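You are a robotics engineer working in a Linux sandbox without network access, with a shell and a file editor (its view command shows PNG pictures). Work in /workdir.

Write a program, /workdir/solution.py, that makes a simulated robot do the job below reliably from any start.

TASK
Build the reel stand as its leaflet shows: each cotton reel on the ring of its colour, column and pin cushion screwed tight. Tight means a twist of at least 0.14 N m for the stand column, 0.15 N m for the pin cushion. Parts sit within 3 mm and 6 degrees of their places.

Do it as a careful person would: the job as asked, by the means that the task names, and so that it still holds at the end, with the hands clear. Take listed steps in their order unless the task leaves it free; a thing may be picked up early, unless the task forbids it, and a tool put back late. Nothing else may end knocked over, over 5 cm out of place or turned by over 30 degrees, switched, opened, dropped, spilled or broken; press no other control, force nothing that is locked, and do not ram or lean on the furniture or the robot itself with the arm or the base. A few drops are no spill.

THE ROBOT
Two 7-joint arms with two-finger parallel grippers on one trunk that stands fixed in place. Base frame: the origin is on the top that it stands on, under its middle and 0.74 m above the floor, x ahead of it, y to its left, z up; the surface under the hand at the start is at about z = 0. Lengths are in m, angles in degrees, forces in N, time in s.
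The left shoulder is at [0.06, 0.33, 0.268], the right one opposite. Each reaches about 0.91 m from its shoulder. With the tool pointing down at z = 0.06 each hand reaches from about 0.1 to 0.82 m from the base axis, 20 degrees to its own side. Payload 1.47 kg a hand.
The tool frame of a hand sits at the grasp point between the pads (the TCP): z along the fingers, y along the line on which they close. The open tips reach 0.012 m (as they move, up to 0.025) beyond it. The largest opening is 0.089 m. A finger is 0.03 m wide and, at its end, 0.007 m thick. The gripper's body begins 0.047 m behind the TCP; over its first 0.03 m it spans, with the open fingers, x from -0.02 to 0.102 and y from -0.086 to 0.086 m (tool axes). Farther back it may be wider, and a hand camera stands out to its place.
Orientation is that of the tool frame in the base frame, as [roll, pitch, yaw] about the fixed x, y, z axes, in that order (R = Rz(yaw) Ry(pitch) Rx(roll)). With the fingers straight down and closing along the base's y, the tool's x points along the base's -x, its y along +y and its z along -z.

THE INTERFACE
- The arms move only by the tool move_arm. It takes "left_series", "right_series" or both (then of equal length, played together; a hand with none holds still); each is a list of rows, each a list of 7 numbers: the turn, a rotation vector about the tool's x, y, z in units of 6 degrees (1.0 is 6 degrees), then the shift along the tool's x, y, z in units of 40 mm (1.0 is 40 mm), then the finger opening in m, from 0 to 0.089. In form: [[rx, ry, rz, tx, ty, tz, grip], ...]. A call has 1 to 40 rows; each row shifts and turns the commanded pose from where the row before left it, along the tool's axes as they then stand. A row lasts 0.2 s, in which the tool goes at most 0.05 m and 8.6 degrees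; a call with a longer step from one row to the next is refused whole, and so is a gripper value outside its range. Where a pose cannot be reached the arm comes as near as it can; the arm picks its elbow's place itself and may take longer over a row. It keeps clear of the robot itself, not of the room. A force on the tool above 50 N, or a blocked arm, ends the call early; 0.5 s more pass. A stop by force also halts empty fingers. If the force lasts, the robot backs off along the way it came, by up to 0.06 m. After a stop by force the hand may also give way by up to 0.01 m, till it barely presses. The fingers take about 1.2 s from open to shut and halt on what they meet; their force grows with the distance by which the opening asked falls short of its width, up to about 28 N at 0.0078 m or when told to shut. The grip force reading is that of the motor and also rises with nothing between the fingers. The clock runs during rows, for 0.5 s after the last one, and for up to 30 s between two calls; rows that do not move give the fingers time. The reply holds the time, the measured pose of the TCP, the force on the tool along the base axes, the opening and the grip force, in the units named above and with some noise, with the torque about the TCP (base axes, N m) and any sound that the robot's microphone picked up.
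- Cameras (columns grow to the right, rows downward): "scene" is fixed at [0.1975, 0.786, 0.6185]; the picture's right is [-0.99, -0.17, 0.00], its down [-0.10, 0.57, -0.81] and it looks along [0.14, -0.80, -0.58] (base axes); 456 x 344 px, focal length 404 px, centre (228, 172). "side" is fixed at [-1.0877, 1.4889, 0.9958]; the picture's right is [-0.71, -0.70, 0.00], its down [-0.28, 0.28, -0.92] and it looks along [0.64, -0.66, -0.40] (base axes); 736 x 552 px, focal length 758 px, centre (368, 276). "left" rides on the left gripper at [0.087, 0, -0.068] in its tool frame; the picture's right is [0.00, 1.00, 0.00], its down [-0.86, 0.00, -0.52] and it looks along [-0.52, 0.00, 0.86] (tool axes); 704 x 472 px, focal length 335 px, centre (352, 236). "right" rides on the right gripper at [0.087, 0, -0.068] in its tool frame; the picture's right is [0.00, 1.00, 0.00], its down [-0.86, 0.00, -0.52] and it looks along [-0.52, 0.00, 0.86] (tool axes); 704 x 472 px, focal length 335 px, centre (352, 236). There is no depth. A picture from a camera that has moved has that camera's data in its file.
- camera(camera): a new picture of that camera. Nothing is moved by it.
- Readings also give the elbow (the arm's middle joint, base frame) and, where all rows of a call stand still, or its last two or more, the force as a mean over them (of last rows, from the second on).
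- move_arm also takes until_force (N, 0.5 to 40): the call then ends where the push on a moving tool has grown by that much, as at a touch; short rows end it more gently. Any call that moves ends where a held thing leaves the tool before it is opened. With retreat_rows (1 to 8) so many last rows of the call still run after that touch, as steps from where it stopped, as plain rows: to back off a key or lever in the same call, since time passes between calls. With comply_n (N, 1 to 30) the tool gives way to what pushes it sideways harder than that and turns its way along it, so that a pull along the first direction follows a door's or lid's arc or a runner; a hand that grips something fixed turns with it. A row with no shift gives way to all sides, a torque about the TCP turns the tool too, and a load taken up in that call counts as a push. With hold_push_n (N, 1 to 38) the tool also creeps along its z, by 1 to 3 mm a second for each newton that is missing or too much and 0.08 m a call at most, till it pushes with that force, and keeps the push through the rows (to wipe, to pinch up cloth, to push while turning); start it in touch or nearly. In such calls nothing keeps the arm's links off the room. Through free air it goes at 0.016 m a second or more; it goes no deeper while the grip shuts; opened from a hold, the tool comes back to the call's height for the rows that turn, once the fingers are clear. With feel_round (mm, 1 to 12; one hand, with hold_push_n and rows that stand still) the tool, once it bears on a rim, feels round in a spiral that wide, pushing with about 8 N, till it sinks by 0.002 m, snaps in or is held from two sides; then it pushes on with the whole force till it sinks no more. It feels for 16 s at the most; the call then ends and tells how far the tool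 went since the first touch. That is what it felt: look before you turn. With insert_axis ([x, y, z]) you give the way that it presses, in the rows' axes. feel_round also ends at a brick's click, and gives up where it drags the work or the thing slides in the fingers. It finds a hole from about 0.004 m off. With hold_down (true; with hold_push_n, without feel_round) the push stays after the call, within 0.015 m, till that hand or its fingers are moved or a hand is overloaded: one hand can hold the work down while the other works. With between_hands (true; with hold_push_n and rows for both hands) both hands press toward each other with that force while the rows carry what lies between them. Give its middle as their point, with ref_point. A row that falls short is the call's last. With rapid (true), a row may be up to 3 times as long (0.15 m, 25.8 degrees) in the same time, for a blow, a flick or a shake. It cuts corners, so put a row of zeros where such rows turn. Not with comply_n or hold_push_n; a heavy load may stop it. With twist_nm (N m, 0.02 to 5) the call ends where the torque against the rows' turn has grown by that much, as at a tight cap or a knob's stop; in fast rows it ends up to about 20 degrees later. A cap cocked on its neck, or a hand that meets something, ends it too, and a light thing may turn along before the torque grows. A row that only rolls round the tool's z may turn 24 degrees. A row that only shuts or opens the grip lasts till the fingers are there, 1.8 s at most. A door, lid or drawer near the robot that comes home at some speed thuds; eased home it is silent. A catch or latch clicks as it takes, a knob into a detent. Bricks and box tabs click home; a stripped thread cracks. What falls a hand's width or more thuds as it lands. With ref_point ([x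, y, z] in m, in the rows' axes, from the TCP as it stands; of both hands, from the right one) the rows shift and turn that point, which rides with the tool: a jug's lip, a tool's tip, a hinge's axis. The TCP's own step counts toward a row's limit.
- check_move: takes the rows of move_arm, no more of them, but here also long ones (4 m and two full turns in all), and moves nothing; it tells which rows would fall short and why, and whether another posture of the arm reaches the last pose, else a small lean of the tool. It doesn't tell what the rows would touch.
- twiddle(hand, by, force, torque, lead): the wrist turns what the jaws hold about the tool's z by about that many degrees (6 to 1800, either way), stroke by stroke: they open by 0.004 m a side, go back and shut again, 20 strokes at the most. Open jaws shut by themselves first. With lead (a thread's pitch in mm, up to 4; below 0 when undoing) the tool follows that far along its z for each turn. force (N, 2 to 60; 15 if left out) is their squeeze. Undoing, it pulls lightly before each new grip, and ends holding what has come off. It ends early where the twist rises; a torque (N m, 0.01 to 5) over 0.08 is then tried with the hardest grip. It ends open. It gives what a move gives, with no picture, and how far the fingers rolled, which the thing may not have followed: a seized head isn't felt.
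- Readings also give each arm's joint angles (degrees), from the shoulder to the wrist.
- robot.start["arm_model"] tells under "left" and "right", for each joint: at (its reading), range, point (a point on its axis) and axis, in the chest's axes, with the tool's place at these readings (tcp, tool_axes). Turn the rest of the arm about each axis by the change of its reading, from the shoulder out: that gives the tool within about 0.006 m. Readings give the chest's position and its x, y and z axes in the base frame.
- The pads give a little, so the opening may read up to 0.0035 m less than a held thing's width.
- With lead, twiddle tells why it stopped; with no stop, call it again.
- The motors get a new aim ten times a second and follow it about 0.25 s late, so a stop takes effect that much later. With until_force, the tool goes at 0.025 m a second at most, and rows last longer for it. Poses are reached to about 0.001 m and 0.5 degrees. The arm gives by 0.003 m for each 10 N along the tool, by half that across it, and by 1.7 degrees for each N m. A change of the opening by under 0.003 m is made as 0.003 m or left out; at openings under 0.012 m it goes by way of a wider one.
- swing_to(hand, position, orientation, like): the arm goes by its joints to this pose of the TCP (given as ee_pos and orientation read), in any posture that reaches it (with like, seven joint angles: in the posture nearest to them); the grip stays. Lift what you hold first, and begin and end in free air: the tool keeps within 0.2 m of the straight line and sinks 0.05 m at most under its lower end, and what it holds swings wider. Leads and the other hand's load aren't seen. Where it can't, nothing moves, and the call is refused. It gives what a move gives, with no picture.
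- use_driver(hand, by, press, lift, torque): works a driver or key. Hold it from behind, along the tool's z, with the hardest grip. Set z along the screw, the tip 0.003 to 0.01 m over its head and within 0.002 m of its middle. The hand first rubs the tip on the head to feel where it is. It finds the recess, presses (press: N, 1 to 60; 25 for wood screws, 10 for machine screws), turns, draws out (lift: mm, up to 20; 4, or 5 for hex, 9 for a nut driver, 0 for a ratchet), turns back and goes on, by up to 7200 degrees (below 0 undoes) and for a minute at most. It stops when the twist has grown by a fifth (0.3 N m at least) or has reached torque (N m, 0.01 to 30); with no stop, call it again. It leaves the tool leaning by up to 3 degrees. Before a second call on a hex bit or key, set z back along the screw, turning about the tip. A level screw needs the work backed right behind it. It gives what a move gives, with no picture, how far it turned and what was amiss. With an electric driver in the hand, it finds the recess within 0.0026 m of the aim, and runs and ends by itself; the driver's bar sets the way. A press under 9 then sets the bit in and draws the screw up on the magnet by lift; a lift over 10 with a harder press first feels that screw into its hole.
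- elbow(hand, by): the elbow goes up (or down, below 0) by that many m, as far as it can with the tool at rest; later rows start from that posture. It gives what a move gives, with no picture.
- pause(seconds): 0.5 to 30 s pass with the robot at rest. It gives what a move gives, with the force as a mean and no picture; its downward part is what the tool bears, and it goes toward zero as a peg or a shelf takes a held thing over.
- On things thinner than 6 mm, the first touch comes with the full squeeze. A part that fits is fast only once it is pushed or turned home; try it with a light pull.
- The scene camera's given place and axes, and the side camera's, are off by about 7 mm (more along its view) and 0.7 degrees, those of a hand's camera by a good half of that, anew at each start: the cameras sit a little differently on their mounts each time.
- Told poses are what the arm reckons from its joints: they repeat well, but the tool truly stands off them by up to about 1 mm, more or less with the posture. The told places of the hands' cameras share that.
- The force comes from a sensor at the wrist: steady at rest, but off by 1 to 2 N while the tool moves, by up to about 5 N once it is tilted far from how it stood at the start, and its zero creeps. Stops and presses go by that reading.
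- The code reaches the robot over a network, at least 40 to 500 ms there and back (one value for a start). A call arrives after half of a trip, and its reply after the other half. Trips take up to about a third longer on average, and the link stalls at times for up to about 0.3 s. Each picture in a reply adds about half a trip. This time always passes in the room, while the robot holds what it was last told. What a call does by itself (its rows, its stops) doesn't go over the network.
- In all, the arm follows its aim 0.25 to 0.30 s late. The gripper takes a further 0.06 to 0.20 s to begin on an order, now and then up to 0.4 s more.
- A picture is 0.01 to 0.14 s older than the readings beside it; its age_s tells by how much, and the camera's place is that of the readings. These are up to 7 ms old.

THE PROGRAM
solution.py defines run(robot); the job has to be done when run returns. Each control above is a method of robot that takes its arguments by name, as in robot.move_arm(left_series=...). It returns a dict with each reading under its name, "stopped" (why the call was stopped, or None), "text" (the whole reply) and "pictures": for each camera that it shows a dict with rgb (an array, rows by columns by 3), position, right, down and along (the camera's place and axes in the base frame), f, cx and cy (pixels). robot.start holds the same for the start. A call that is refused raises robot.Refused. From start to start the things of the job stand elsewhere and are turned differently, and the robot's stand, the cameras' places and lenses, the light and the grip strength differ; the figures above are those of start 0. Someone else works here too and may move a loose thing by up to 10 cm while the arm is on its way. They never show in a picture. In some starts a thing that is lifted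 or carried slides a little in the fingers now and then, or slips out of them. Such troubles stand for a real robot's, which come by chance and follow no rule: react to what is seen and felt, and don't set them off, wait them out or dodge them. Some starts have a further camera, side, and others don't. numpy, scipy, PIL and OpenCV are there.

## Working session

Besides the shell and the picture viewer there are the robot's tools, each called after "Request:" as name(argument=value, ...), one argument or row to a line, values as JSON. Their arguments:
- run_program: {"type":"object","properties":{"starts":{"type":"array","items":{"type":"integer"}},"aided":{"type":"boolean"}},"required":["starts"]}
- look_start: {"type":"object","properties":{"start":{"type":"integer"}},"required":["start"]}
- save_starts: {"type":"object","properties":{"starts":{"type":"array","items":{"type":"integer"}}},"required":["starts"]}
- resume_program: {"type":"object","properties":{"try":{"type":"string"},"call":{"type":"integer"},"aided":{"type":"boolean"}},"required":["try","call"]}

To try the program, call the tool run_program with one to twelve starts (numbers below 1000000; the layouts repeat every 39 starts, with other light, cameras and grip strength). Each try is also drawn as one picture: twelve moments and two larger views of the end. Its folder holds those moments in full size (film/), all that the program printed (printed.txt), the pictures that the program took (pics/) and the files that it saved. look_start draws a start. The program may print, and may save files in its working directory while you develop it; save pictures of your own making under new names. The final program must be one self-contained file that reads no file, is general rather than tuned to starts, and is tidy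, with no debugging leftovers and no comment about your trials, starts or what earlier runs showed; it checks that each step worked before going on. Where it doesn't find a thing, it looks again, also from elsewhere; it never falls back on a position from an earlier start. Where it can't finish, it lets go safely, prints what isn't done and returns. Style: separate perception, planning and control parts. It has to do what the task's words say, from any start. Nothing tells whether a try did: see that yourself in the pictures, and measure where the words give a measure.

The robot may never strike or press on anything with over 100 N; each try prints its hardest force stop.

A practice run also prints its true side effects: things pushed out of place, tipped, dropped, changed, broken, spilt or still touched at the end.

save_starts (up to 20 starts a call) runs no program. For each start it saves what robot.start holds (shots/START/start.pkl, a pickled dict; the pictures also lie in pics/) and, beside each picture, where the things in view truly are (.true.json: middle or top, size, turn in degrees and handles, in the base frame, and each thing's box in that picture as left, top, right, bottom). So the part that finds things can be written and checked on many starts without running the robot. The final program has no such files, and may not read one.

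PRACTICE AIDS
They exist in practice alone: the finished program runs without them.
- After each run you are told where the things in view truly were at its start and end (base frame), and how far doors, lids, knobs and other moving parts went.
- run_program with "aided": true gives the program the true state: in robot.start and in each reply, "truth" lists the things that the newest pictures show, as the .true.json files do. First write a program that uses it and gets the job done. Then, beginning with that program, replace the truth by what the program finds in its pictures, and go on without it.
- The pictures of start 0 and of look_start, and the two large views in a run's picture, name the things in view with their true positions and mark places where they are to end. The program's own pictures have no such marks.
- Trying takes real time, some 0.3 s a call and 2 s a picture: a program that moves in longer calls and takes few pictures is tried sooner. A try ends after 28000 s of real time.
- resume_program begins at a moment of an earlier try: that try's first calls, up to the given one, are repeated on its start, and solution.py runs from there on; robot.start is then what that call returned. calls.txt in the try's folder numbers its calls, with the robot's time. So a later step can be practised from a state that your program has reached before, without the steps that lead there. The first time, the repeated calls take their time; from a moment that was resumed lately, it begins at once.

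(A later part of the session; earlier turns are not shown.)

```bash
cd /workdir && cat src/e2_grasp.py src/f_arm.py
```

```text
# =============================================================================
# Planning: where to look from, how to hold a part and where to put it
# =============================================================================

POINTING_DOWN = np.diag([-1.0, 1.0, -1.0])
CAMERA_SLANT = angle_between(CAMERA_MOUNT[:3, 2], UP)
HOVER = 0.06
DEPTHS = (0.014, 0.009, 0.005, 0.002)
# The heights on each kind's axis that the pads take when it is turned over, and its width there.
WAISTS = {"column": ((0.066, 0.054, 0.078), 0.029), "pin": ((0.055, 0.062), 0.008), "reel": ((0.028, 0.020), 0.0296),
          "thimble": ((0.011,), 0.0185), "dish": ((0.010, 0.015), 0.080), "cushion": ((0.039,), 0.050)}
# Further such heights, good enough to carry a part as it lies.
OTHER_HEIGHTS = {"column": (0.040, 0.025), "pin": (0.036, 0.017, 0.008), "reel": (0.012,)}
# As WAISTS for a grasp from its upper end, with how far behind the fingertips that place may lie, best first.
SHOULDERS = {"column": (0.083, 0.029, (0.019, 0.012)), "pin": (0.064, 0.008, (0.012, 0.008)),
             "reel": (0.038, 0.0296, (0.013, 0.008)), "thimble": (0.014, 0.018, (0.008, 0.005)),
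             "dish": (0.012, 0.080, (0.007, 0.004)), "cushion": (0.039, 0.050, (0.013, 0.009))}


def viewpoint(target, distance, azimuth, elevation, raised=0.0):
    """The tool pose from which the hand's camera sees the target, that many degrees above its picture's middle."""
    toward_eye = heading(azimuth) * np.cos(np.radians(elevation)) + UP * np.sin(np.radians(elevation))
    rotation = turn(UP, azimuth - 180) @ turn(EY, elevation - 90 + CAMERA_SLANT + raised) @ POINTING_DOWN
    return pose(target + distance * toward_eye - rotation @ CAMERA_MOUNT[:3, 3], rotation)


def way_up(tool):
    """The way out from a grasp: the steepest one on which the fingers stay to either side of the part."""
    return HOVER * unit(UP - tool[2, 1] * tool[:3, 1])


@dataclass(eq=False)
class Grasp:
    """How a part lies in the tool frame, its width there, and what counts against holding it so."""
    hold: np.ndarray
    width: float
    cost: float = 0.0
    slack: float = 0.014

    @property
    def opening(self):
        return min(self.width + self.slack, WIDE_OPEN)

    @property
    def lean(self):
        return angle_between(self.hold[:3, 2], -UP)

    def tools(self, place, rolls):
        """Tool poses round the axis of the part at a place; at roll 0 and 180 the fingers close along a level line."""
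        frame = pose(place[:3, 3], axes_along(place[:3, 2], UP))
        return np.array([frame @ pose(rotation=turn(UP, roll)) @ inverse(self.hold) for roll in rolls])

    def closed(self, part, tool):
        """The grasp once the fingers have centred and squared the part."""
        middle, axis = carry(inverse(tool), part.middle), part.axis @ tool[:3, :3]
        rotation = axes_along(axis * (EY if abs(axis[1]) > 0.71 else [1, 0, 1]), self.hold[:3, 0])
        return replace(self, hold=pose(middle * [1, 0, 1] - rotation @ part.shape.middle, rotation))

    def aligned(self, tool, place):
        """The tool pose, turned least from the given one, with which the part is at the place."""
        rotation = Rotation.align_vectors([place[:3, 2]], [tool[:3, :3] @ self.hold[:3, 2]])[0].as_matrix() @ tool[:3, :3]
        return pose(place[:3, 3] - rotation @ self.hold[:3, 3], rotation)


def grasp_at(width, height, depth, lean=0.0, forward=0.0, cost=0.0):
    """A grasp with the part's upper end toward the palm, or leaning from there toward the camera."""
    rotation = turn(EY, -lean) @ POINTING_DOWN
    pinch = np.array([forward, 0, fingertip_reach(width) - depth])
    return Grasp(pose(pinch - height * rotation[:, 2], rotation), width, cost)


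def with_narrow_openings(grasps):
    return sorted(grasps + [replace(grasp, slack=0.007, cost=grasp.cost + 1) for grasp in grasps],
                  key=lambda grasp: grasp.cost)


def top_grasps(part):
    """Grasps of a standing part; what need not be screwed may be held aslant, to keep the wrist off the other arm."""
    height, width, depths = SHOULDERS[part.kind]
    leans = (0,) if FITTINGS[part.kind].thread else (0, 12, -12, 25, -25)
    return with_narrow_openings([grasp_at(width, height, depth, lean, cost=0.5 * rank + abs(lean) / 30 + bool(lean))
                                 for rank, depth in enumerate(depths) for lean in leans])


def leaning_grasps(part, tilt, other_heights=()):
    """Grasps with which the part can be brought to the given tilt."""
    heights, width = WAISTS[part.kind]
    halfway = (part.tilt + tilt) / 2
    forwards = MM * np.array([0, -3, 3, -6, 6, -9, 9] if part.kind == "thimble" else [0, -9, 9])
    grasps = [grasp_at(width, height, depth, side * (halfway + off), forward,
                       abs(off) / 40 + 0.3 * rank + (0.014 - depth) / 0.008 + abs(forward) / 0.012)
              for rank, height in enumerate(heights + other_heights) for side in (1, -1)
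              for off in (0, -8, 8, -15, 15, -30, 30, 45) for depth in DEPTHS for forward in forwards
              if max(abs(halfway + off - part.tilt), abs(halfway + off - tilt)) < 68]
    return with_narrow_openings([grasp for grasp in grasps if (
        part.shape.distance(carry(inverse(grasp.hold), PALM[:, :3])) - PALM[:, 3]).min() > 3 * MM])


def carrying_grasps(part, tilt):
    """Grasps with which a part is moved as it lies: along its side, else by its ends or askew, for the fingers to square."""
    shape, grasps = part.shape, leaning_grasps(part, tilt, OTHER_HEIGHTS.get(part.kind, ()))
    skews = {"pin": [90], "reel": [90, 70, 110, 20, 160], "thimble": [90, 70, 110, 20, 160, 55, 125, 30, 150]}
    for skew, side, depth, forward in grid(skews.get(part.kind, []), [1, -1], DEPTHS, MM * np.array([0, -5, 5, -10, 10])):
        axis = side * heading(skew)
        width = shape.height if 45 < skew < 135 else WAISTS[part.kind][1]
        span = np.abs(axis[:2]) @ [2 * shape.radius, shape.height]
        hold = pose([forward, 0, fingertip_reach(width) - depth] - shape.height / 2 * axis, axes_along(axis, -UP))
        grasps.append(Grasp(hold, width, 1.5 + 1.5 * (skew != 90) + (0.014 - depth) / 0.008 + abs(forward) / 0.012,
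                            span - width + 0.009))
    return sorted(grasps, key=lambda grasp: grasp.cost)


def next_tilt(part):
    """The tilt at which a part is set down next; one move turns it by little more than a right angle."""
    return 0 if part.tilt < 108 else 70 if part.kind == "cushion" else 90


def look_height(part):
    """How far over its seat a held part leaves the camera a view of its mate."""
    return FITTINGS[part.kind].entry + (0.09 if part.kind == "dish" else 0.025)


@dataclass(eq=False)
class Reach:
    """A tool pose at a part, the pose from which it is approached, and the posture there."""
    tool: np.ndarray
    above: np.ndarray
    joints: np.ndarray
    cost: float


@dataclass(eq=False)
class Plan:
    """Which arm takes a part and how; tilt is that at which it is set down, or None if it goes onto the stand."""
    arm: object
    grasp: Grasp
    reach: Reach
    cost: float
    tilt: float = None


class Planner:
    """Chooses grasps and tool poses that are free and within an arm's reach."""

    def __init__(self, space):
        self.space, self.scene = space, space.scene
        self.latest, self.failed, self.carried = [], [], []

    def note_outcome(self, worked):
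        """After a setback, the latest approach and those like it count as worse."""
        self.failed += [] if worked else self.latest
        self.latest = []

    def viewpoints(self, arm, target, distance, elevations, unlike=(), ignore=()):
        """Free tool poses that show the target, with their postures; the nearest first, unlike given azimuths."""
        around, awkward = target + 0.01 * spokes(1, 1), []
        others = [thing for thing in self.scene.things(but=ignore) if thing.distance(around).min() > 0]
        azimuths = [azimuth for azimuth in range(0, 360, 30)
                    if all(abs((azimuth - other + 180) % 360 - 180) > 55 for other in unlike)]
        for farther, lower in ((0, 0), (0.05, 0), (0.11, 0), (0.08, 15), (0.18, 10)):
            options = []
            for azimuth, rank in grid(azimuths, range(len(elevations))):
                tool = viewpoint(target, distance + farther, azimuth, elevations[rank] - lower, 4)
                if self.space.hand_gap(tool, arm.opening)[0] > 0.018:
                    eye = carry(tool, CAMERA_MOUNT[:3, 3])
                    hidden = np.any([thing.hides(eye, around) for thing in others], 0).mean()
                    options.append((4 * hidden + 0.7 * rank + separation(arm.pose, tool)[1] / 120, azimuth, tool))
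            for cost, azimuth, tool in sorted(options, key=lambda option: option[0]):
                found = cost < 4 and self.space.postures(arm, [tool])
                if found and found[1] < 1:
                    yield tool, found[0][0], azimuth
                elif found and found[1] < 4:
                    awkward.append((tool, found[0][0], azimuth))
        yield from awkward

    def over_floor(self, tools, grasp):
        tips = placed(tools, np.vstack([finger_spheres(grasp.width), finger_spheres(grasp.opening)]))
        return (tips[..., 2] - tips[..., 3] - self.scene.floor(tips[..., :3], tips[..., 3:] + 1.5 * MM)).min(1)

    def free_tools(self, part, grasp, tools, ignore=(), way_out=way_up):
        """Those tool poses that leave the hand room at the part and on its way out: (cost, tool, tool above)."""
        ignore = [part, *ignore]
        tools = tools[(tools[:, 2, 2] < -0.35) & (self.over_floor(tools, grasp) > 0.8 * MM)]
        gaps = np.full(len(tools), 1.0)
        for share, opening in ((0, grasp.opening), (0, grasp.width), (0.15, grasp.opening), (0.35, grasp.opening),
                               (0.65, grasp.opening), (1, grasp.opening), (1, WIDE_OPEN)):
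            if not len(tools):
                return []
            raised = [shifted(tool, share * way_out(tool)) for tool in tools]
            gaps = np.minimum(gaps, self.space.hand_gap(raised, opening, ignore, floor=False) - 4 * MM * (share == 1))
            tools, gaps = tools[gaps > 0.5 * MM], gaps[gaps > 0.5 * MM]
        if not len(tools):
            return []
        sight = spheres(np.linspace(CAMERA_MOUNT[:3, 3], carry(grasp.hold, part.shape.middle), 12)[:-3], 14 * MM)
        blocked = np.any([self.space.room_gap(placed(np.array([shifted(tool, rise * UP) for tool in tools]), sight),
                                              ignore, floor=False) < 0 for rise in (0.02, HOVER)], 0)
        return [(grasp.cost + (max(0, 0.01 - gap) / 0.005) ** 2 + 2 * hidden, tool, shifted(tool, way_out(tool)))
                for gap, hidden, tool in zip(gaps, blocked, tools)]

    def reach(self, arm, options, most=6):
        """The best of the options that the arm can reach; those like an earlier failure count as worse."""
        def price(option):
            cost, tool, _ = option
            offsets = [separation(tool, failed) for other, failed in self.failed if other is arm]
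            return cost + separation(arm.pose, tool)[1] / 500 \
                + sum(1.0 + 1.5 * (angle < 25) for distance, angle in offsets if distance < 0.04)

        reaches = []
        for cost, (_, tool, above) in sorted(zip(map(price, options), options), key=lambda each: each[0]):
            if reaches and min(each.cost for each in reaches) < cost + (0.3 if len(reaches) < most else 2.5):
                break
            found = self.space.postures(arm, [above, tool])
            if found:
                reaches.append(Reach(tool, above, found[0][0], cost + found[1]))
        return min(reaches, key=lambda each: each.cost, default=None)

    def picks(self, part, grasp):
        rolls = range(0, 360, 15) if part.tilt < 25 or part.tilt > 155 else (0, 180, -15, 15, 165, 195, -30, 30, 150, 210)
        options = self.free_tools(part, grasp, grasp.tools(part.pose, rolls))
        return [(cost + 4 * abs(tool[2, 1]), tool, above) for cost, tool, above in options]

    def to_seat(self, arm, part, grasp):
        seat, stand = self.scene.seat(part), self.scene.stand()
        top = max(other.at(other.shape.height)[2] for other in stand)
        away = max(look_height(part), top + 0.02 - seat[2, 3]) * seat[:3, 2]
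        mates = [other for other in stand if np.linalg.norm((other.pose - seat)[:2, 3]) < 0.02]
        tight = replace(grasp, slack=0.007)
        return self.reach(arm, self.free_tools(part, tight, grasp.tools(seat, range(0, 360, 15)), mates, lambda _: away))

    def settings(self, part, grasp, place):
        """The ways to set a part down at a place. The thimble is so low that the fingers may touch the board first."""
        tools = grasp.tools(place, range(0, 360, 20) if place[2, 2] > 0.9 else (0, 180))
        lift = np.clip(MM - self.over_floor(tools, grasp).max(), 0, 8 * MM if part.kind == "thimble" else 0)
        tools[:, 2, 3] += lift
        return [(cost + lift / 0.004, tool, above)
                for cost, tool, above in self.free_tools(part, replace(grasp, slack=0.014), tools)]

    def to_floor(self, arm, part, grasp, places):
        return next(filter(None, (self.reach(arm, self.settings(part, grasp, place), most=3) for place in places)), None)

    def free_spots(self, part):
        """Level spots on the board; first those near the part that are roomy and well away from the robot."""
        half = BOARD_SIZE[:2] / 2 - 0.05
        spots = carry(self.scene.board.pose, grid(np.arange(-half[0], half[0], 0.015),
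                                                  np.arange(-half[1], half[1], 0.015), [BOARD_SIZE[2]]))
        room = np.min([thing.distance(spots + height * UP) - 0.2 * height
                       for thing in self.scene.things(but=[part]) for height in (0.012, 0.1)], 0)
        from_robot = self.space.stand_gap(spheres(spots + 0.09 * UP, 0)[:, None])
        cost = np.maximum(0, 0.08 - room) / 0.015 + np.maximum(0, 0.21 - from_robot) / 0.025 \
            + np.linalg.norm((spots - part.middle)[:, :2], axis=1) / 0.25
        chosen = []
        for index in np.argsort(cost):
            if room[index] > part.shape.radius + 0.008 and all(np.linalg.norm(spots[index] - spot) > 0.06 for spot in chosen):
                chosen.append(spots[index])
        return chosen[:4]

    def places(self, part, tilt):
        """Poses in which to set the part down; if it lies, first those from which it is easy to stand up."""
        if not tilt:
            return [pose(spot) for spot in self.free_spots(part)]
        (height, *_), width = WAISTS[part.kind]

        def trouble(place):
            tools = np.concatenate([grasp_at(width, height, -0.01, lean).tools(place, (0, 180)) for lean in (-45, 45)])
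            tools = tools[tools[:, 2, 2] < -0.4]
            gaps = self.space.hand_gap(tools, width + 0.014, [part], floor=False)
            found = [self.space.postures(arm, [tools[gaps.argmax()]]) for arm in self.space.arms.values()]
            return (max(0, 0.02 - gaps.max()) / 0.01) ** 2 + min(each[1] if each else 9 for each in found)

        if part.kind == "pin":
            ledges = sorted(self.ledges(part), key=lambda place: trouble(place) + separation(place, part.pose)[0] / 0.3)
            return list(islice((place for place in ledges[:12] if self.seating_from(part, place)), 4))
        return sorted((rest_pose(part.shape, self.scene, spot, azimuth, tilt) for spot in self.free_spots(part)[:3]
                       for azimuth in range(0, 360, 45)), key=trouble)[:10]

    def ledges(self, pin):
        """Free poses across the board's edge: a lying pin can be taken aslant only by an end that stands out."""
        scene = self.scene
        spots = carry(scene.board.pose, border(rectangle(*(BOARD_SIZE[:2] / 2 - 0.011), 0), 9))
        azimuths = np.repeat([-90, 0, 90, 180], 9) + bearing(scene.board.pose[:3, 0])
        places = [rest_pose(pin.shape, scene, spot, azimuth, 90) for spot, azimuth in zip(spots, azimuths)]
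        return [place for place in places if min(
            thing.distance(carry(place, grid([0], [0], [0, 0.036, 0.072]))).min() for thing in scene.things(but=[pin])) > 0.025]

    def seating_from(self, pin, place):
        """The plan by which the pin would get to its seat if it lay at the place."""
        actual, pin.pose = pin.pose, place
        plan = self._best_plan(pin, leaning_grasps(pin, 0), None)
        pin.pose = actual
        return plan

    def _best_plan(self, part, grasps, tilt, patience=30):
        best, places = None, None if tilt is None else self.places(part, tilt)

        @cache
        def picks(grasp):
            options = self.picks(part, grasp)
            return options if options and (tilt is None or any(self.settings(part, grasp, place) for place in places)) else []

        for arm in sorted(self.space.arms.values(), key=lambda arm: np.linalg.norm(arm.pose[:3, 3] - part.middle)):
            handicap, found, missed = 0.4 * arm.parked, 0, 0
            for grasp in grasps:
                if found == 4 or missed == patience or (best and best.cost < 2 * grasp.cost + handicap + 0.6):
                    break
                options = picks(grasp)
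                pick = self.reach(arm, options)
                place = pick and (self.to_seat(arm, part, grasp) if tilt is None else self.to_floor(arm, part, grasp, places))
                found, missed = found + bool(place), missed + bool(options and not pick)
                if place and (not best or pick.cost + place.cost + handicap < best.cost):
                    best = Plan(arm, grasp, pick, pick.cost + place.cost + handicap, tilt)
        return best or (self._best_plan(part, grasps, tilt, 200) if patience < min(200, len(grasps)) else None)

    def _turning_plan(self, part, tilt):
        """Of a lying part that is alike at both ends, the end that suits better becomes the upper one."""
        ways = [part.pose]
        if part.kind in ("pin", "reel") and abs(part.tilt - 90) < 18:
            ways.append(centred(part.shape, part.middle, -part.axis))
        plans = []
        for part.pose in ways:
            plans.append(self._best_plan(part, leaning_grasps(part, tilt or 0), tilt))
        plan, part.pose = min(zip(plans, ways), key=lambda each: each[0].cost if each[0] else np.inf)
        return plan

    def plan(self, part):
        """Onto the stand if the part can well be taken as it must be held there, else to a better place on the board."""
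        plan = self._best_plan(part, top_grasps(part), None) if part.tilt < 25 else None
        if not plan and part.kind == "pin":
            plan = self._turning_plan(part, None)
        if plan and plan.reach.cost < 5:
            return plan
        move = self.plan_move(part) if part.tilt > 25 or self.carried.count(part) < 2 else None
        if not move or (plan and plan.reach.cost < move.reach.cost + 1.5):
            return plan
        self.carried += [part] * (abs(move.tilt - part.tilt) < 25)
        return move

    def plan_move(self, part):
        """Turn the part toward upright; where that is too cramped, first take it to an open place as it lies."""
        turning = None if part.kind == "pin" else self._turning_plan(part, next_tilt(part))
        if part.tilt < 25 or (turning and (turning.cost < 6.5 or part in self.carried)):
            return turning
        tilt = 70 if part.kind == "cushion" else 90
        carrying = self._best_plan(part, carrying_grasps(part, tilt), tilt)
        return turning if not carrying or (turning and turning.cost < carrying.cost + 3.5) else carrying

    def foot_shift(self):
        """A short, free shift after which the foot lies flat and firm; None if it does so already."""
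        scene, foot = self.scene, self.scene.foot
        shifts = grid(*[np.arange(-0.046, 0.047, 0.002)] * 2, [0])
        shifts = shifts[np.linalg.norm(shifts, axis=1) < 0.0465]
        inside = scene.inside_board(foot.at(0) + shifts)
        firmness = np.where(inside < -foot.shape.radius - 4 * MM, 0.055, np.minimum(inside, 0.055))
        length = np.linalg.norm(shifts, axis=1)
        if firmness[length.argmin()] > 0.042:
            return None
        free = np.ones(len(shifts), bool)
        for thing in scene.things(but=scene.stand()):
            room = [np.linalg.norm((foot.at(0) + share * shifts)[:, None, :2] - thing.hull()[:, :2], axis=-1).min(1)
                    - foot.shape.radius for share in (0, 0.5, 1)]
            free &= np.min(room, 0) > np.minimum(8 * MM, room[0] - MM)
        best = np.argmax(np.where(free, firmness - 0.1 * length, -1))
        return shifts[best] if firmness[best] > firmness[length.argmin()] + 8 * MM else None

    def plan_tightening(self, part):
        """How to come down round a part that is on its thread already."""
        plans = [Plan(arm, grasp, reach, reach.cost) for arm in self.space.arms.values() for grasp in top_grasps(part)[:2]
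                 for reach in [self.to_seat(arm, part, grasp)] if reach]
        return min(plans, key=lambda plan: plan.cost, default=None)

    def plan_drag(self, shift):
        """The foot is drawn by its stud, with a finger behind it."""
        foot, grasp, plans = self.scene.foot, grasp_at(0.008, FOOT_TOP + 9 * MM, 5 * MM), []
        tools = grasp.tools(foot.pose, range(0, 360, 10))
        ignore = self.scene.stand()
        options = [(cost + 2 * (1 - abs(tool[:3, 1] @ unit(shift))), tool, above)
                   for cost, tool, above in self.free_tools(foot, grasp, tools, ignore)
                   if self.space.hand_gap(shifted(tool, shift), grasp.opening, ignore, floor=False)[0] > 3 * MM]
        for arm in self.space.arms.values():
            reach = self.reach(arm, options)
            if reach:
                plans.append(Plan(arm, grasp, reach, reach.cost))
        return min(plans, key=lambda plan: plan.cost, default=None)
# =============================================================================
# Control: one arm
# =============================================================================

class Setback(Exception):
    """A step did not work out; it may be tried again."""


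class Refusal(Setback):
    """The robot did not take an order."""


class Arm:
    """Moves one arm, and keeps its readings, its commanded pose and what it holds."""

    def __init__(self, robot, name):
        self.robot, self.name = robot, name
        chest = pose(robot.start["chest position"], np.transpose(robot.start["chest axes"]))
        self.kinematics = Kinematics(robot.start["arm_model"][name], chest)
        self.camera = Camera()
        self.grip = WIDE_OPEN
        self.load, self.grasp = None, None
        self._read(robot.start)
        self.aim = self.pose
        self.waiting = self.joints
        self.trail = deque(maxlen=12)

    def _read(self, reply):
        def value(key):
            return np.array(reply[f"{self.name}_{key}"], float)

        self.reply, self.stopped = reply, reply["stopped"]
        self.pose = pose(value("ee_pos"), Rotation.from_euler("xyz", value("orientation"), degrees=True).as_matrix())
        self.joints = np.radians(value("joint angles"))
        self.opening = float(value("opening"))

    def _order(self, control, **arguments):
        try:
            self._read(control(**arguments))
        except self.robot.Refused as refusal:
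            raise Refusal(f"the robot refused an order ({refusal})") from refusal

    @property
    def holding(self):
        """Whether the fingers are as far apart as the load is wide."""
        return bool(self.load) and -4.5 * MM < self.opening - self.grasp.width < 5.5 * MM

    @property
    def parked(self):
        return np.abs(self.joints - self.waiting).max() < 0.1

    def load_spheres(self):
        return spheres(carry(self.grasp.hold, self.load.shape.rings(8)), 3 * MM)

    def _rows(self, target, step, swivel):
        distance, angle = separation(self.aim, target)
        count = int(np.ceil(max(distance / step, angle / swivel, 1e-6)))
        stations = [between(self.aim, target, k / count) for k in range(count + 1)]
        for before, after in zip(stations, stations[1:]):
            change = inverse(before) @ after
            rotvec = Rotation.from_matrix(change[:3, :3]).as_rotvec(degrees=True)
            yield [*(rotvec / 6), *(change[:3, 3] / 0.04), self.grip], after

    def move(self, target=None, step=0.02, swivel=6.0, rest=0, **options):
        """Go straight to the target, if any, then rest for some rows. False if the move was stopped."""
        rows = [] if target is None else list(self._rows(target, step, swivel))
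        rows += [([0.0] * 6 + [self.grip], rows[-1][1] if rows else self.aim)] * rest
        for first in range(0, len(rows), 40):
            batch = rows[first:first + 40]
            series = [[float(value) for value in row] for row, _ in batch]
            self._order(self.robot.move_arm, **{f"{self.name}_series": series}, **options)
            self.aim = self.pose if self.stopped or "hold_push_n" in options else batch[-1][1]
            if self.stopped:
                return False
        return True

    def glide(self, target, **options):
        """A straight move through free air that has to arrive; an offset left by an earlier push is made good."""
        for allowed in (1.3 * MM, 4 * MM):
            if not self.move(target, **options):
                raise Setback(f"a move ended early ({self.stopped})")
            distance, angle = separation(self.pose, target)
            if distance < allowed and angle < allowed / MM:
                return
            self.aim = self.pose
        raise Setback("a move fell short")

        if opening != self.grip:
            self.grip = float(np.clip(opening, 0, WIDE_OPEN))
            self.move(rest=1)

    def swing(self, target, joints):
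        start, orientation = self.joints, Rotation.from_matrix(target[:3, :3]).as_euler("xyz", degrees=True)
        self._order(self.robot.swing_to, hand=self.name, position=target[:3, 3].tolist(),
                    orientation=orientation.tolist(), like=np.degrees(joints).tolist())
        self.trail.append(start)
        self.aim = self.pose if self.stopped else target
        if self.stopped:
            raise Setback(f"a swing ended early ({self.stopped})")

    def twiddle(self, degrees, pitch, torque, squeeze):
        """Turn what is between the fingers, which end open: how far they rolled, and whether the twist stopped them."""
        self._order(self.robot.twiddle, hand=self.name, by=degrees, force=squeeze, torque=torque,
                    lead=float(np.copysign(pitch / MM, degrees)))
        self.aim, self.grip = self.pose, self.opening
        return abs(self.reply.get("fingers rolled", 0.0)), "torque asked" in (self.stopped or "")

    def pause(self, seconds=0.5):
        self._order(self.robot.pause, seconds=seconds)

    def picture(self):
        return self.robot.camera(camera=self.name)["pictures"][self.name]
```

```bash
cd /workdir && cat src/g_look.py
```

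```text
# =============================================================================
# Control: getting about and looking
# =============================================================================

PARKED = np.radians([-52, -4, 0, 112, 0, 72, 0])
SURVEY_LANES = {"right": (-0.04, -0.22, -0.40), "left": (0.04, 0.20, 0.36)}
# A sweep goes out across the lanes and back, each way with the x of the point looked at, the azimuth and the elevation.
# Its last figure widens the lanes.
SWEEPS = (((0.33, 180, 70), (0.26, 0, 65), 1.0), ((0.42, 150, 62), (0.20, -35, 72), 1.0),
          ((0.62, 180, 66), (0.12, 0, 66), 1.5), ((0.28, 215, 75), (0.34, 40, 70), 1.0))
LOOSE_PARTS = [("dish", ""), ("column", ""), ("cushion", "")] + [("reel", colour) for colour in COLOURS] + [("thimble", "")]
# The least match with which a thing counts as seen.
SEEN = {"column": 0.42, "pin": 0.43, "reel": 0.40, "thimble": 0.27, "dish": 0.50, "cushion": 0.45}
FIXTURE_SEEN = 0.4
LEVEL = 2.0


class Lookout:
    """Takes the hands about, and keeps the scene up to date from their cameras."""

    def __init__(self, robot):
        self.scene = Scene()
        self.arms = {name: Arm(robot, name) for name in HANDS}
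        self.space = Space(self.scene, self.arms)
        self.planner = Planner(self.space)
        self.sweeps = 0
        self.close_ups = {}

    def travel(self, arm, tool, joints):
        """Swing to the tool pose by a free way, with the other arm out of it."""
        other = self.space.other(arm)
        if not other.parked:
            self.park(other)
        barred = []
        while len(barred) < 4:
            way = self.space.way(arm, joints, barred)
            if way is None:
                break
            try:
                for posture in way:
                    arm.swing(tool if posture is way[-1] else arm.kinematics.tools(posture)[0], posture)
                return
            except Refusal:
                barred.append((arm.joints, posture))
        raise Setback("there is no free way for the arm")

    def go(self, arm, tool):
        found = self.space.postures(arm, [tool])
        if not found:
            raise Setback("a place is out of reach")
        self.travel(arm, tool, found[0][0])

    def park(self, arm):
        if np.abs(arm.joints - PARKED).max() > 0.3:
            self.travel(arm, arm.kinematics.tools(PARKED)[0], PARKED)
        arm.waiting = arm.joints

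    def look(self, arm):
        arm.pause()
        return View(arm.picture(), arm.camera, arm.pose, arm.opening, self.space.robot_hulls(arm))

    def sweep(self):
        """Views of the whole table; each sweep takes them from other sides than the last."""
        (out, back, width), views = SWEEPS[self.sweeps % len(SWEEPS)], []
        for name, lanes in SURVEY_LANES.items():
            arm, own = self.arms[name], []
            self.park(self.space.other(arm))
            for (x, azimuth, elevation), y in [(out, y) for y in lanes] + [(back, y) for y in lanes[::-1]]:
                with suppress(Setback):
                    self.go(arm, viewpoint(np.array([x, width * y, 0]), 0.37, azimuth, elevation))
                    own.append(self.look(arm))
            if own and not self.sweeps:
                balance_colours(arm.camera, own)
            views += own
        self.sweeps += 1
        if not views:
            raise Setback("the table cannot be seen")
        return views

    def close_views(self, arm, target, count, ignore, distance=0.17, elevations=(56, 68, 80)):
        """Views of a place from several sides."""
        views, azimuths = [], []
        for _ in range(count):
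            for tool, joints, azimuth in islice(self.planner.viewpoints(arm, target, distance, elevations, azimuths, ignore), 4):
                with suppress(Setback):
                    self.travel(arm, tool, joints)
                    views.append(self.look(arm))
                    azimuths.append(azimuth)
                    break
        return views

    def survey(self):
        """Find everything, and set each camera's mount right by the foot's rings."""
        scene, views = self.scene, self.sweep()
        scene.parts.clear()
        self.read_fixtures(views)
        scene.parts += [Part("pin", place, colour) for place, colour in zip(scene.pin_places(), COLOURS)]
        scene.parts.append(Part("peg", pose(), fitted=True))
        scene.move_foot(scene.foot.pose)
        self.calibrate(views)
        self.read_fixtures(views)
        matches = {}
        for kind, colour in LOOSE_PARTS:
            part = Part(kind, pose(), colour)
            part.pose, matches[part] = find_part(views, scene, part)
            scene.parts.append(part)
            part.lost = matches[part] < SEEN[kind] - 0.12
        for reel in scene.all("reel"):
            recolour(views, scene, reel)
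        for part, match in matches.items():
            if match < SEEN[part.kind] + 0.1:
                with suppress(Setback):
                    self.locate(part)

    def calibrate(self, far=()):
        """Set each camera's mount right, and the foot's pose, by views of the foot's rings from all sides."""
        scene = self.scene
        for arm in sorted(self.arms.values(), key=lambda arm: arm.parked):
            close = self.close_views(arm, scene.foot.at(FOOT_TOP), 4, scene.stand(), 0.19, (60, 75))
            views, mount = [view for view in far if view.camera is arm.camera] + close, arm.camera.mount
            foot = replace(scene.foot, pose=fit_outline(views, scene.foot, foot_edges, [6, 6, 6, 5, 5, 6],
                                                        (14, 10, 8, 5, 3, 2), camera=arm.camera).pose)
            rocking = 0.0 if foot.tilt < LEVEL else 0.2
            foot.pose = shifted(foot.pose, -foot.hull()[:, 2].min() * UP) if rocking else scene.levelled(foot.pose)
            foot.pose = fit_outline(views, foot, foot_edges, [3, 3, 0, rocking, rocking, 2], (8, 5, 3, 2, 2),
                                    camera=arm.camera).pose
            if len(close) < 2 or min(fit_outline([view], foot, foot_edges, [0] * 6, (2,)).support for view in close) < 0.5:
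                arm.camera.mount = mount
                raise Setback("the views of the foot do not agree")
            scene.move_foot(foot.pose)

    def read_fixtures(self, views):
        scene = self.scene
        foot, foot_match = find_foot(Evidence(views))
        evidence = Evidence(views, [foot])
        board, board_match = find_board(evidence)
        block, block_match = find_block(evidence, board)
        leaflet, leaflet_match = find_leaflet(evidence, board)
        if not scene.foot and min(foot_match, board_match, block_match, leaflet_match) < FIXTURE_SEEN:
            raise Setback("the foot, the board, the pin block or the leaflet was not found")
        scene.move_block(best_fitting(views, [scene.block, block], block_edges))
        scene.board = best_fitting(views, [scene.board, board], board_edges)
        scene.leaflet = best_fitting(views, [scene.leaflet, leaflet], leaflet_edges)
        scene.foot = scene.foot or foot
        if judge_foot(views, scene) < 0.4 and foot_match > FIXTURE_SEEN:
            scene.move_foot(self.settled(views, foot, foot_edges, scene.stand()[1:]).pose)

    def settled(self, views, foot, outline, hiding):
        """The fit of a foot that may have been moved, and may be tilted."""
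        fit = fit_outline(views, foot, outline, [4, 4, 2, 4, 4, 4], (9, 5, 3, 2, 2), hiding)
        if angle_between(fit.pose[:3, 2], UP) > LEVEL and self.scene.inside_board(fit.pose[:3, 3]) < 0.02:
            return fit
        return fit_outline(views, replace(foot, pose=self.scene.levelled(fit.pose)), outline, [2, 2, 0, 0, 0, 2], (5, 3, 2, 2), hiding)

    def read_foot(self, views, held=()):
        """Refit the stand if the views cover its place; if it is not there, search them for it. True if it has moved."""
        scene, before = self.scene, self.scene.foot.pose
        on_it, rings = scene.stand()[1:], carry(before, [ring_place(colour) for colour in COLOURS])
        if max(view.sees(rings).sum() for view in views) < 3:
            return False
        outline, hiding = stand_edges([part for part in on_it if part.kind == "column"]), on_it + list(held)
        fit = fit_outline(views, scene.foot, outline, [2, 2, 0, 0, 0, 2], (9, 5, 3, 2, 2), hiding)
        if fit.support < 0.45:
            scene.move_foot(find_foot(Evidence(views, held), area_round(scene.foot.middle, 0.2))[0].pose)
            fit = self.settled(views, scene.foot, outline, hiding)
        if fit.support < 0.45 or fit.count < 25:
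            scene.move_foot(before)
            raise Setback("the foot is not to be seen")
        scene.move_foot(fit.pose)
        return separation(before, fit.pose)[0] > 6 * MM or separation(before, fit.pose)[1] > 6

    def views_round(self, thing):
        """Views of a large thing from several sides; none if there are not two at least."""
        target = thing.pose[:3, 3] + FOOT_TOP * UP
        for arm in self.arms_near(target):
            views = self.close_views(arm, target, 3, self.scene.stand(), 0.24, (60, 72))
            if len(views) > 1:
                return views
        return []

    def look_at_foot(self):
        views = self.views_round(self.scene.foot)
        if not views:
            raise Setback("the foot cannot be looked at")
        self.read_foot(views)
        return views

    def arms_near(self, point):
        """The arms, the one better placed for the point first."""
        def cost(arm):
            distance = np.linalg.norm((arm.kinematics.shoulder - point)[:2])
            return max(0.24 - distance, distance - 0.5, 0) + 0.05 * arm.parked

        return sorted(self.arms.values(), key=cost)

    def margin(self, part, place, match):
        """By how much a match is better than is needed; a pin stands out little from its block."""
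        return match - SEEN[part.kind] + 0.12 * self.scene.stored(replace(part, pose=place, lost=False))

    def inspect(self, part):
        """Look closely, from two sides, round where the part was. True if it is there."""
        scene, views = self.scene, []
        for arm in self.arms_near(part.middle):
            views += self.close_views(arm, part.middle, 2 - len(views), [part])
        if not views:
            return False
        loose = find_part(views, scene, part, area_round(part.middle, 0.15), [part.middle])
        on_mate = find_on_mates(views, scene, part)
        place, match = on_mate if self.margin(part, *on_mate) > self.margin(part, *loose) - 0.03 else loose
        if self.margin(part, place, match) < 0:
            return False
        moved = np.linalg.norm(carry(place, part.shape.middle) - part.middle) > 0.04
        part.pose, part.lost, self.close_ups = straightened(scene, replace(part, pose=place)), False, {part: views}
        if moved:
            return self.inspect(part)
        if part.kind == "reel":
            recolour(views, scene, part)
        self.refresh(views, [other for other in scene.loose() if other is not part
                             and np.linalg.norm(other.middle - part.middle) < 0.13], 0.12)
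        return True

    def refresh(self, views, parts, reach):
        """Find again, within reach of where they were, those of the parts that the views do not bear out."""
        for part in parts:
            if judge(views, part, self.scene.things(but=[part])) < SEEN[part.kind] + 0.05:
                place, match = find_part(views, self.scene, part, area_round(part.middle, reach), [part.middle])
                if match > SEEN[part.kind] + 0.08:
                    part.pose, part.lost = place, False

    def locate(self, part):
        """Find a part that is not on the stand: where it was, else anywhere on the table, else on other things."""
        if not part.lost and self.inspect(part):
            return
        part.lost, views = True, self.sweep()
        self.read_fixtures(views)
        self.refresh(views, self.scene.loose(), 0.3)
        for place, match in sorted([find_part(views, self.scene, part, WIDE_AREA), find_on_mates(views, self.scene, part)],
                                   key=lambda found: -self.margin(part, *found)):
            if self.margin(part, place, match) > -0.1:
                part.pose = place
                if self.inspect(part):
                    return
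        self.search_holders(part)

    def search_holders(self, part):
        """Look closely at the things on which a fallen part can lodge."""
        scene, finds = self.scene, [(part.pose, 0.0, [])]
        dishes = [other for other in scene.loose() if other.kind == "dish"]
        for holder in [scene.foot, scene.block] + dishes:
            views = self.views_round(holder)
            if views:
                finds.append((*find_lodged(views, scene, part, holder), views))
        place, match, views = max(finds, key=lambda found: found[1])
        if match < SEEN[part.kind]:
            raise Setback("it was not found")
        part.pose, part.lost, self.close_ups = place, False, {part: views}

    def confirm(self, arm, part):
        """A last look from above the part, just before the hand goes down to it."""
        scene, view = self.scene, self.look(arm)
        others = scene.things(but=[part])
        trial, _ = polished(self.close_ups.get(part, []) + [view], part, part.pose, others, (2, 2, 2, 3, 3, 0))
        _, match = polished([view], trial, trial.pose, others, (0.7, 0.7, 0.7, 1, 1, 0))
        if self.margin(part, part.pose, match) < -0.06:
            raise Setback("it is not where it was")
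        part.pose = straightened(scene, trial)

    def read_load(self, arm):
        """See how the held part lies in the fingers."""
        part, view = arm.load, self.look(arm)
        if not arm.holding:
            raise Setback("it slipped out of the fingers")
        hold, match = find_in_hand(view, part, arm.grasp.hold)
        if match < SEEN[part.kind] - 0.25:
            raise Setback("it has turned in the fingers")
        if match > SEEN[part.kind] - 0.15:
            arm.grasp = replace(arm.grasp, hold=hold)
        part.pose = arm.pose @ arm.grasp.hold
        return view

    def read_bearing(self, arm):
        """The same while the part bears on the rim of its mate, and where that is."""
        part, view = arm.load, self.look(arm)
        part.pose = arm.pose @ arm.grasp.hold
        with suppress(Setback):
            self.read_foot([view], [part])
        hold, match = find_on_rim(view, part, arm.grasp.hold, self.scene.seat(part, FITTINGS[part.kind].entry)[2, 3])
        if match > SEEN[part.kind] - 0.15:
            arm.grasp = replace(arm.grasp, hold=hold)
        part.pose = arm.pose @ arm.grasp.hold

    def is_home(self, views, part):
        """Whether the views show the part in its seat."""
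        place, match = find_on_mates(views, self.scene, part)
        offset = carry(inverse(self.scene.seat(part)), carry(place, part.shape.middle)) - part.shape.middle
        return match > SEEN[part.kind] - 0.08 and np.abs(offset).max() < 2.8 * MM \
            and angle_between(place[:3, 2], self.scene.foot.axis) < 6
```

```bash
cd /workdir && cat src/h_handle.py src/i_build.py
```

```text
# =============================================================================
# Control: taking, setting down, fitting and screwing
# =============================================================================

class Handler:
    """The moves that touch a part. Each checks its outcome and raises a Setback if that is amiss."""

    def __init__(self, lookout):
        self.lookout, self.scene, self.planner = lookout, lookout.scene, lookout.planner

    def approach(self, arm, reach):
        self.planner.latest = [(arm, reach.tool)]
        self.lookout.travel(arm, reach.above, reach.joints)

    @staticmethod
    def go_round(arm, grasp, tool):
        """From above the tool pose, go down to it with the fingers open."""
        arm.grip = grasp.opening
        arm.glide(shifted(tool, way_up(tool)), rest=5)
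        if not arm.move(tool, step=0.004, until_force=7) and separation(arm.pose, tool)[0] > 2.5 * MM:
            raise Setback("the fingers met something on their way down")

    def close_on(self, arm, part, grasp, tool):
        self.go_round(arm, grasp, tool)
        arm.set_grip(0.0)
        arm.load, arm.grasp = part, grasp.closed(part, arm.pose)
        if not arm.holding:
            arm.load = None
            arm.set_grip(grasp.opening)
            raise Setback("the fingers did not close on it as they should")

    def take(self, plan, part):
        arm, grasp = plan.arm, plan.grasp
        self.approach(arm, plan.reach)
        self.lookout.confirm(arm, part)
        self.close_on(arm, part, grasp, grasp.aligned(plan.reach.tool, part.pose))
        arm.glide(shifted(arm.aim, way_up(arm.aim)), step=0.012)

    def release(self, arm, way_out, slack=0.014):
        part = arm.load
        part.pose, arm.load = arm.pose @ arm.grasp.hold, None
        arm.set_grip(min(arm.grasp.width + slack, WIDE_OPEN))
        self.withdraw(arm, way_out)

    @staticmethod
    def withdraw(arm, way_out):
        arm.glide(shifted(arm.aim, way_out), step=0.012)
        arm.set_grip(WIDE_OPEN)

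    def set_down(self, arm, tilt):
        """Put the load on a free place of the board, at the given tilt; it is let go where it first touches."""
        part = arm.load
        reach = self.planner.to_floor(arm, part, arm.grasp, self.planner.places(part, tilt))
        if not reach:
            raise Setback("there is no place to set it down")
        meant = reach.tool @ arm.grasp.hold
        self.approach(arm, reach)
        with suppress(Setback):
            self.lookout.read_load(arm)
        tool = arm.grasp.aligned(reach.tool, meant)
        if arm.move(shifted(tool, 8 * MM * UP), step=0.004, swivel=3, until_force=6):
            arm.move(shifted(tool, -8 * MM * UP), step=MM, until_force=3.5)
        self.release(arm, HOVER * UP)

    def bring_over_seat(self, arm):
        """Carry the load to above the stand and look; the way out from its seat."""
        part = arm.load
        for _ in range(4):
            reach = self.planner.to_seat(arm, part, arm.grasp)
            if not reach:
                raise Setback("it cannot be brought to its seat as it is held")
            before = arm.grasp.hold
            self.approach(arm, reach)
            view = self.lookout.read_load(arm)
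            foot_moved = self.lookout.read_foot([view], [part])
            if part.kind == "reel" and recolour([view], self.scene, part):
                continue
            if not foot_moved and separation(before, arm.grasp.hold)[1] < 5:
                return reach.above[:3, 3] - reach.tool[:3, 3]
        raise Setback("the part or the stand keeps moving")

    def insert(self, arm):
        """Bring the load onto its mate, down to its seat or to where its thread begins; the way out from there."""
        part, scene = arm.load, self.scene
        way_out, fitting = self.bring_over_seat(arm), FITTINGS[part.kind]
        if np.linalg.norm(way_out) > look_height(part) + 0.02:
            arm.glide(arm.grasp.aligned(arm.aim, scene.seat(part, look_height(part))), step=0.005, until_force=8)
            if self.lookout.read_foot([self.lookout.read_load(arm)], [part]):
                raise Setback("the stand has moved")
        for attempt in range(5):
            arm.glide(arm.grasp.aligned(arm.aim, scene.seat(part, fitting.entry + 12 * MM)), step=0.005, rest=1, until_force=10)
            self.press_home(arm)
            if not self.gone_in(arm):
                self.lookout.read_bearing(arm)
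                if attempt and np.hypot(*self.shortfall(arm)[:2]) < 2 * MM:
                    inward = -scene.foot.axis @ arm.pose[:3, :3]
                    arm.move(rest=6, hold_push_n=9, feel_round=2 + attempt, insert_axis=inward.tolist())
                    if not self.gone_in(arm):
                        self.lookout.read_bearing(arm)
            if self.gone_in(arm):
                return way_out
            arm.glide(shifted(arm.aim, 8 * MM * UP), step=0.004)
        raise Setback("it does not go onto its mate")

    def shortfall(self, arm):
        """Where the load is, seen from the end of its way in."""
        if not arm.holding:
            raise Setback("it slipped out of the fingers")
        end = self.scene.seat(arm.load, FITTINGS[arm.load.kind].thread)
        return carry(inverse(end), (arm.pose @ arm.grasp.hold)[:3, 3])

    def gone_in(self, arm):
        return self.shortfall(arm)[2] < max(2.5 * MM, FITTINGS[arm.load.kind].way_in - 7 * MM)

    def press_home(self, arm):
        """Go down gently until the load bears on something, and on more firmly if it is past the rim by then."""
        fitting = FITTINGS[arm.load.kind]
        beyond = arm.grasp.aligned(arm.aim, self.scene.seat(arm.load, fitting.thread - 3 * MM))
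        for force in (5, 9, 9):
            if arm.move(beyond, step=1.5 * MM, until_force=force) \
                    or not 2 * MM < self.shortfall(arm)[2] < fitting.way_in - 2 * MM:
                return

    def centre_on(self, arm):
        """Leave the load on its thread, with the hand in line with it."""
        part, grasp = arm.load, top_grasps(arm.load)[0]
        part.pose, arm.load = self.scene.seat(part, FITTINGS[part.kind].thread), None
        coaxial = grasp.aligned(arm.aim, part.pose)
        if np.linalg.norm(np.cross((arm.pose - coaxial)[:3, 3], part.axis)) > 1.2 * MM or separation(arm.pose, coaxial)[1] > 2:
            arm.set_grip(grasp.opening)
            arm.glide(coaxial, step=0.003, swivel=2, rest=1)

    def screw(self, arm, part):
        """Screw the part between the fingers tight; they end open round it."""
        fitting = FITTINGS[part.kind]
        left, confirmed = 360 * (fitting.thread / fitting.pitch + 3), 0
        while left > 0 and confirmed < 2:
            rolled, tight = arm.twiddle(40 if confirmed else 540, fitting.pitch, TIGHT, 12)
            confirmed = confirmed + 1 if tight else 0
            left -= max(rolled, 40)
        if confirmed < 2:
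            raise Setback("it does not get tight")

    def fit(self, arm):
        """Put the load on the stand and see that it is home."""
        part = arm.load
        way_out = self.insert(arm)
        if FITTINGS[part.kind].thread:
            self.centre_on(arm)
            self.screw(arm, part)
            self.withdraw(arm, way_out + 0.02 * UP)
        else:
            self.release(arm, way_out, slack=0.007)
        self.check_home(arm, part)

    def tighten(self, part):
        """Screw on a part that is on its thread already; to lift it would lift the stand."""
        plan = self.planner.plan_tightening(part)
        if not plan:
            raise Setback("it cannot be reached on the stand")
        arm, height = plan.arm, (part.at(0) - self.scene.seat(part)[:3, 3]) @ part.axis
        self.approach(arm, plan.reach)
        if self.lookout.read_foot([self.lookout.look(arm)], [part]):
            raise Setback("the stand has moved")
        self.go_round(arm, plan.grasp, plan.grasp.aligned(plan.reach.tool, self.scene.seat(part, height)))
        self.screw(arm, part)
        self.withdraw(arm, HOVER * UP)
        self.check_home(arm, part)

    def check_home(self, arm, part):
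        part.pose = self.scene.seat(part)
        view = self.lookout.look(arm)
        with suppress(Setback):
            self.lookout.read_foot([view], [part])
        if not self.lookout.is_home([view], part) and not self.lookout.is_home(self.lookout.look_at_foot(), part):
            raise Setback("it is not home")
        part.pose, part.fitted = self.scene.seat(part), True

    def drag_foot(self, shift):
        foot, plan = self.scene.foot, self.planner.plan_drag(shift)
        if not plan:
            raise Setback("its stud cannot be reached")
        arm = plan.arm
        self.approach(arm, plan.reach)
        if self.lookout.read_foot([self.lookout.look(arm)]):
            raise Setback("it has moved")
        end = foot.at(0) + shift
        end[2] = BOARD_SIZE[2] * (self.scene.inside_board(end) > 0)
        self.close_on(arm, foot, plan.grasp, plan.grasp.aligned(plan.reach.tool, foot.pose))
        try:
            arm.move(arm.grasp.aligned(arm.aim, pose(end)), step=0.003, swivel=1, rest=2, until_force=35)
        finally:
            before, held, arm.load = foot.pose, arm.pose @ arm.grasp.hold, None
            self.scene.move_foot(pose(held[:3, 3], axes_along(held[:3, 2], before[:3, 0])))
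            arm.set_grip(plan.grasp.opening)
        self.withdraw(arm, HOVER * UP)

    def recover(self):
        """After a setback: have both hands empty, open and well above the table."""
        for arm in self.lookout.arms.values():
            part = arm.load
            if part:
                arm.pause()
                part.pose = arm.pose @ arm.grasp.hold
            if arm.holding:
                self.rise(arm)
                for tilt in (next_tilt(part), 90, part.tilt):
                    with suppress(Setback):
                        if arm.holding:
                            self.set_down(arm, tilt)
            if arm.holding:
                arm.move(shifted(arm.aim, -arm.pose[2, 3] * UP), step=0.003, until_force=4)
                arm.set_grip(arm.grasp.opening)
            if arm.load:
                part.pose = rest_pose(part.shape, self.scene, carry(arm.pose @ arm.grasp.hold, part.shape.middle), 0, 90)
                arm.load = None
            if not arm.grip:
                arm.set_grip(arm.opening + 0.01)
            self.rise(arm)
            arm.set_grip(WIDE_OPEN)

    @staticmethod
    def rise(arm):
        arm.aim = arm.pose if separation(arm.pose, arm.aim)[0] > 6 * MM else arm.aim
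        if arm.pose[2, 3] < 0.2:
            arm.move(shifted(arm.aim, (0.22 - arm.pose[2, 3]) * UP), step=0.012)
# =============================================================================
# The job
# =============================================================================

class Builder:
    """Goes through the leaflet's steps in their order."""

    ROUNDS = 4

    def __init__(self, robot):
        self.lookout = Lookout(robot)
        self.handler = Handler(self.lookout)
        self.scene, self.planner = self.lookout.scene, self.lookout.planner

    def attempt(self, name, action, *arguments):
        """Do something; after a setback, clear the hands and tell so."""
        try:
            action(*arguments)
        except Setback as setback:
            print(f"Setback with {name}: {setback}.")
            self.planner.note_outcome(False)
            with suppress(Setback):
                self.handler.recover()
            return False
        self.planner.note_outcome(True)
        return True

    def lay_foot_flat(self):
        shift = self.planner.foot_shift()
        if shift is not None:
            try:
                self.handler.drag_foot(shift)
            finally:
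                self.handler.recover()
                with suppress(Setback):
                    self.lookout.look_at_foot()
            self.lookout.calibrate()
        if self.scene.foot.tilt > LEVEL:
            raise Setback("it does not lie flat")

    def make_room(self, part):
        """Move the nearest loose neighbour of a part that cannot be taken."""
        neighbours = [other for other in self.scene.loose() if other is not part and other.kind != "pin"]
        neighbour = min(neighbours, key=lambda other: part.distance(other.hull()).min(), default=None)
        if neighbour and part.distance(neighbour.hull()).min() < 0.06:
            self.lookout.locate(neighbour)
            plan = self.planner.plan_move(neighbour)
            if plan:
                self.handler.take(plan, neighbour)
                self.handler.set_down(plan.arm, plan.tilt)
                return
        raise Setback("there is no way to take it")

    def mount(self, part):
        """Bring a part onto the stand, first turning it upright if need be."""
        scene = self.scene
        for _ in range(5):
            self.lookout.locate(part)
            if FITTINGS[part.kind].thread and scene.on_mate(part):
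                self.handler.tighten(part)
                return
            if scene.on_mate(part) and self.lookout.is_home(self.lookout.close_ups[part], part):
                part.pose, part.fitted = scene.seat(part), True
                return
            plan = self.planner.plan(part)
            if not plan:
                self.make_room(part)
                continue
            self.handler.take(plan, part)
            if plan.tilt is None:
                self.handler.fit(plan.arm)
                return
            self.handler.set_down(plan.arm, plan.tilt)
        raise Setback("it does not stay upright")

    def mount_all(self, kind):
        """A part that fails twice running is left until the others of its kind have had their turn."""
        for _ in range(self.ROUNDS):
            for part in self.scene.all(kind):
                any(part.fitted or self.attempt(f"the {part.name}", self.mount, part) for _ in range(2))
        return all(part.fitted for part in self.scene.all(kind))

    def check_stand(self):
        views = self.lookout.look_at_foot()
        for part in self.scene.parts:
            if part.kind in ("reel", "thimble", "dish", "cushion") and not self.lookout.is_home(views, part):
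                print(f"The {part.name} does not seem to be home.")

    def build(self):
        """Returns what is not done."""
        if not any(self.attempt("the survey", self.lookout.survey) for _ in range(3)):
            return ["everything, as the parts were not found"]
        any(self.attempt("the foot", self.lay_foot_flat) for _ in range(3))
        if all(map(self.mount_all, FITTINGS)):
            self.attempt("the last check", self.check_stand)
        return [f"the {part.name}" for kind in FITTINGS for part in self.scene.all(kind) if not part.fitted]

    def clear_hands(self):
        for arm in sorted(self.lookout.arms.values(), key=lambda arm: arm.parked):
            self.attempt(f"clearing the {arm.name} hand", self.lookout.park, arm)


def run(robot):
    builder = Builder(robot)
    missing = builder.build()
    builder.clear_hands()
    print("Not done: " + ", ".join(missing) + "." if missing else "The reel stand is built.")
```

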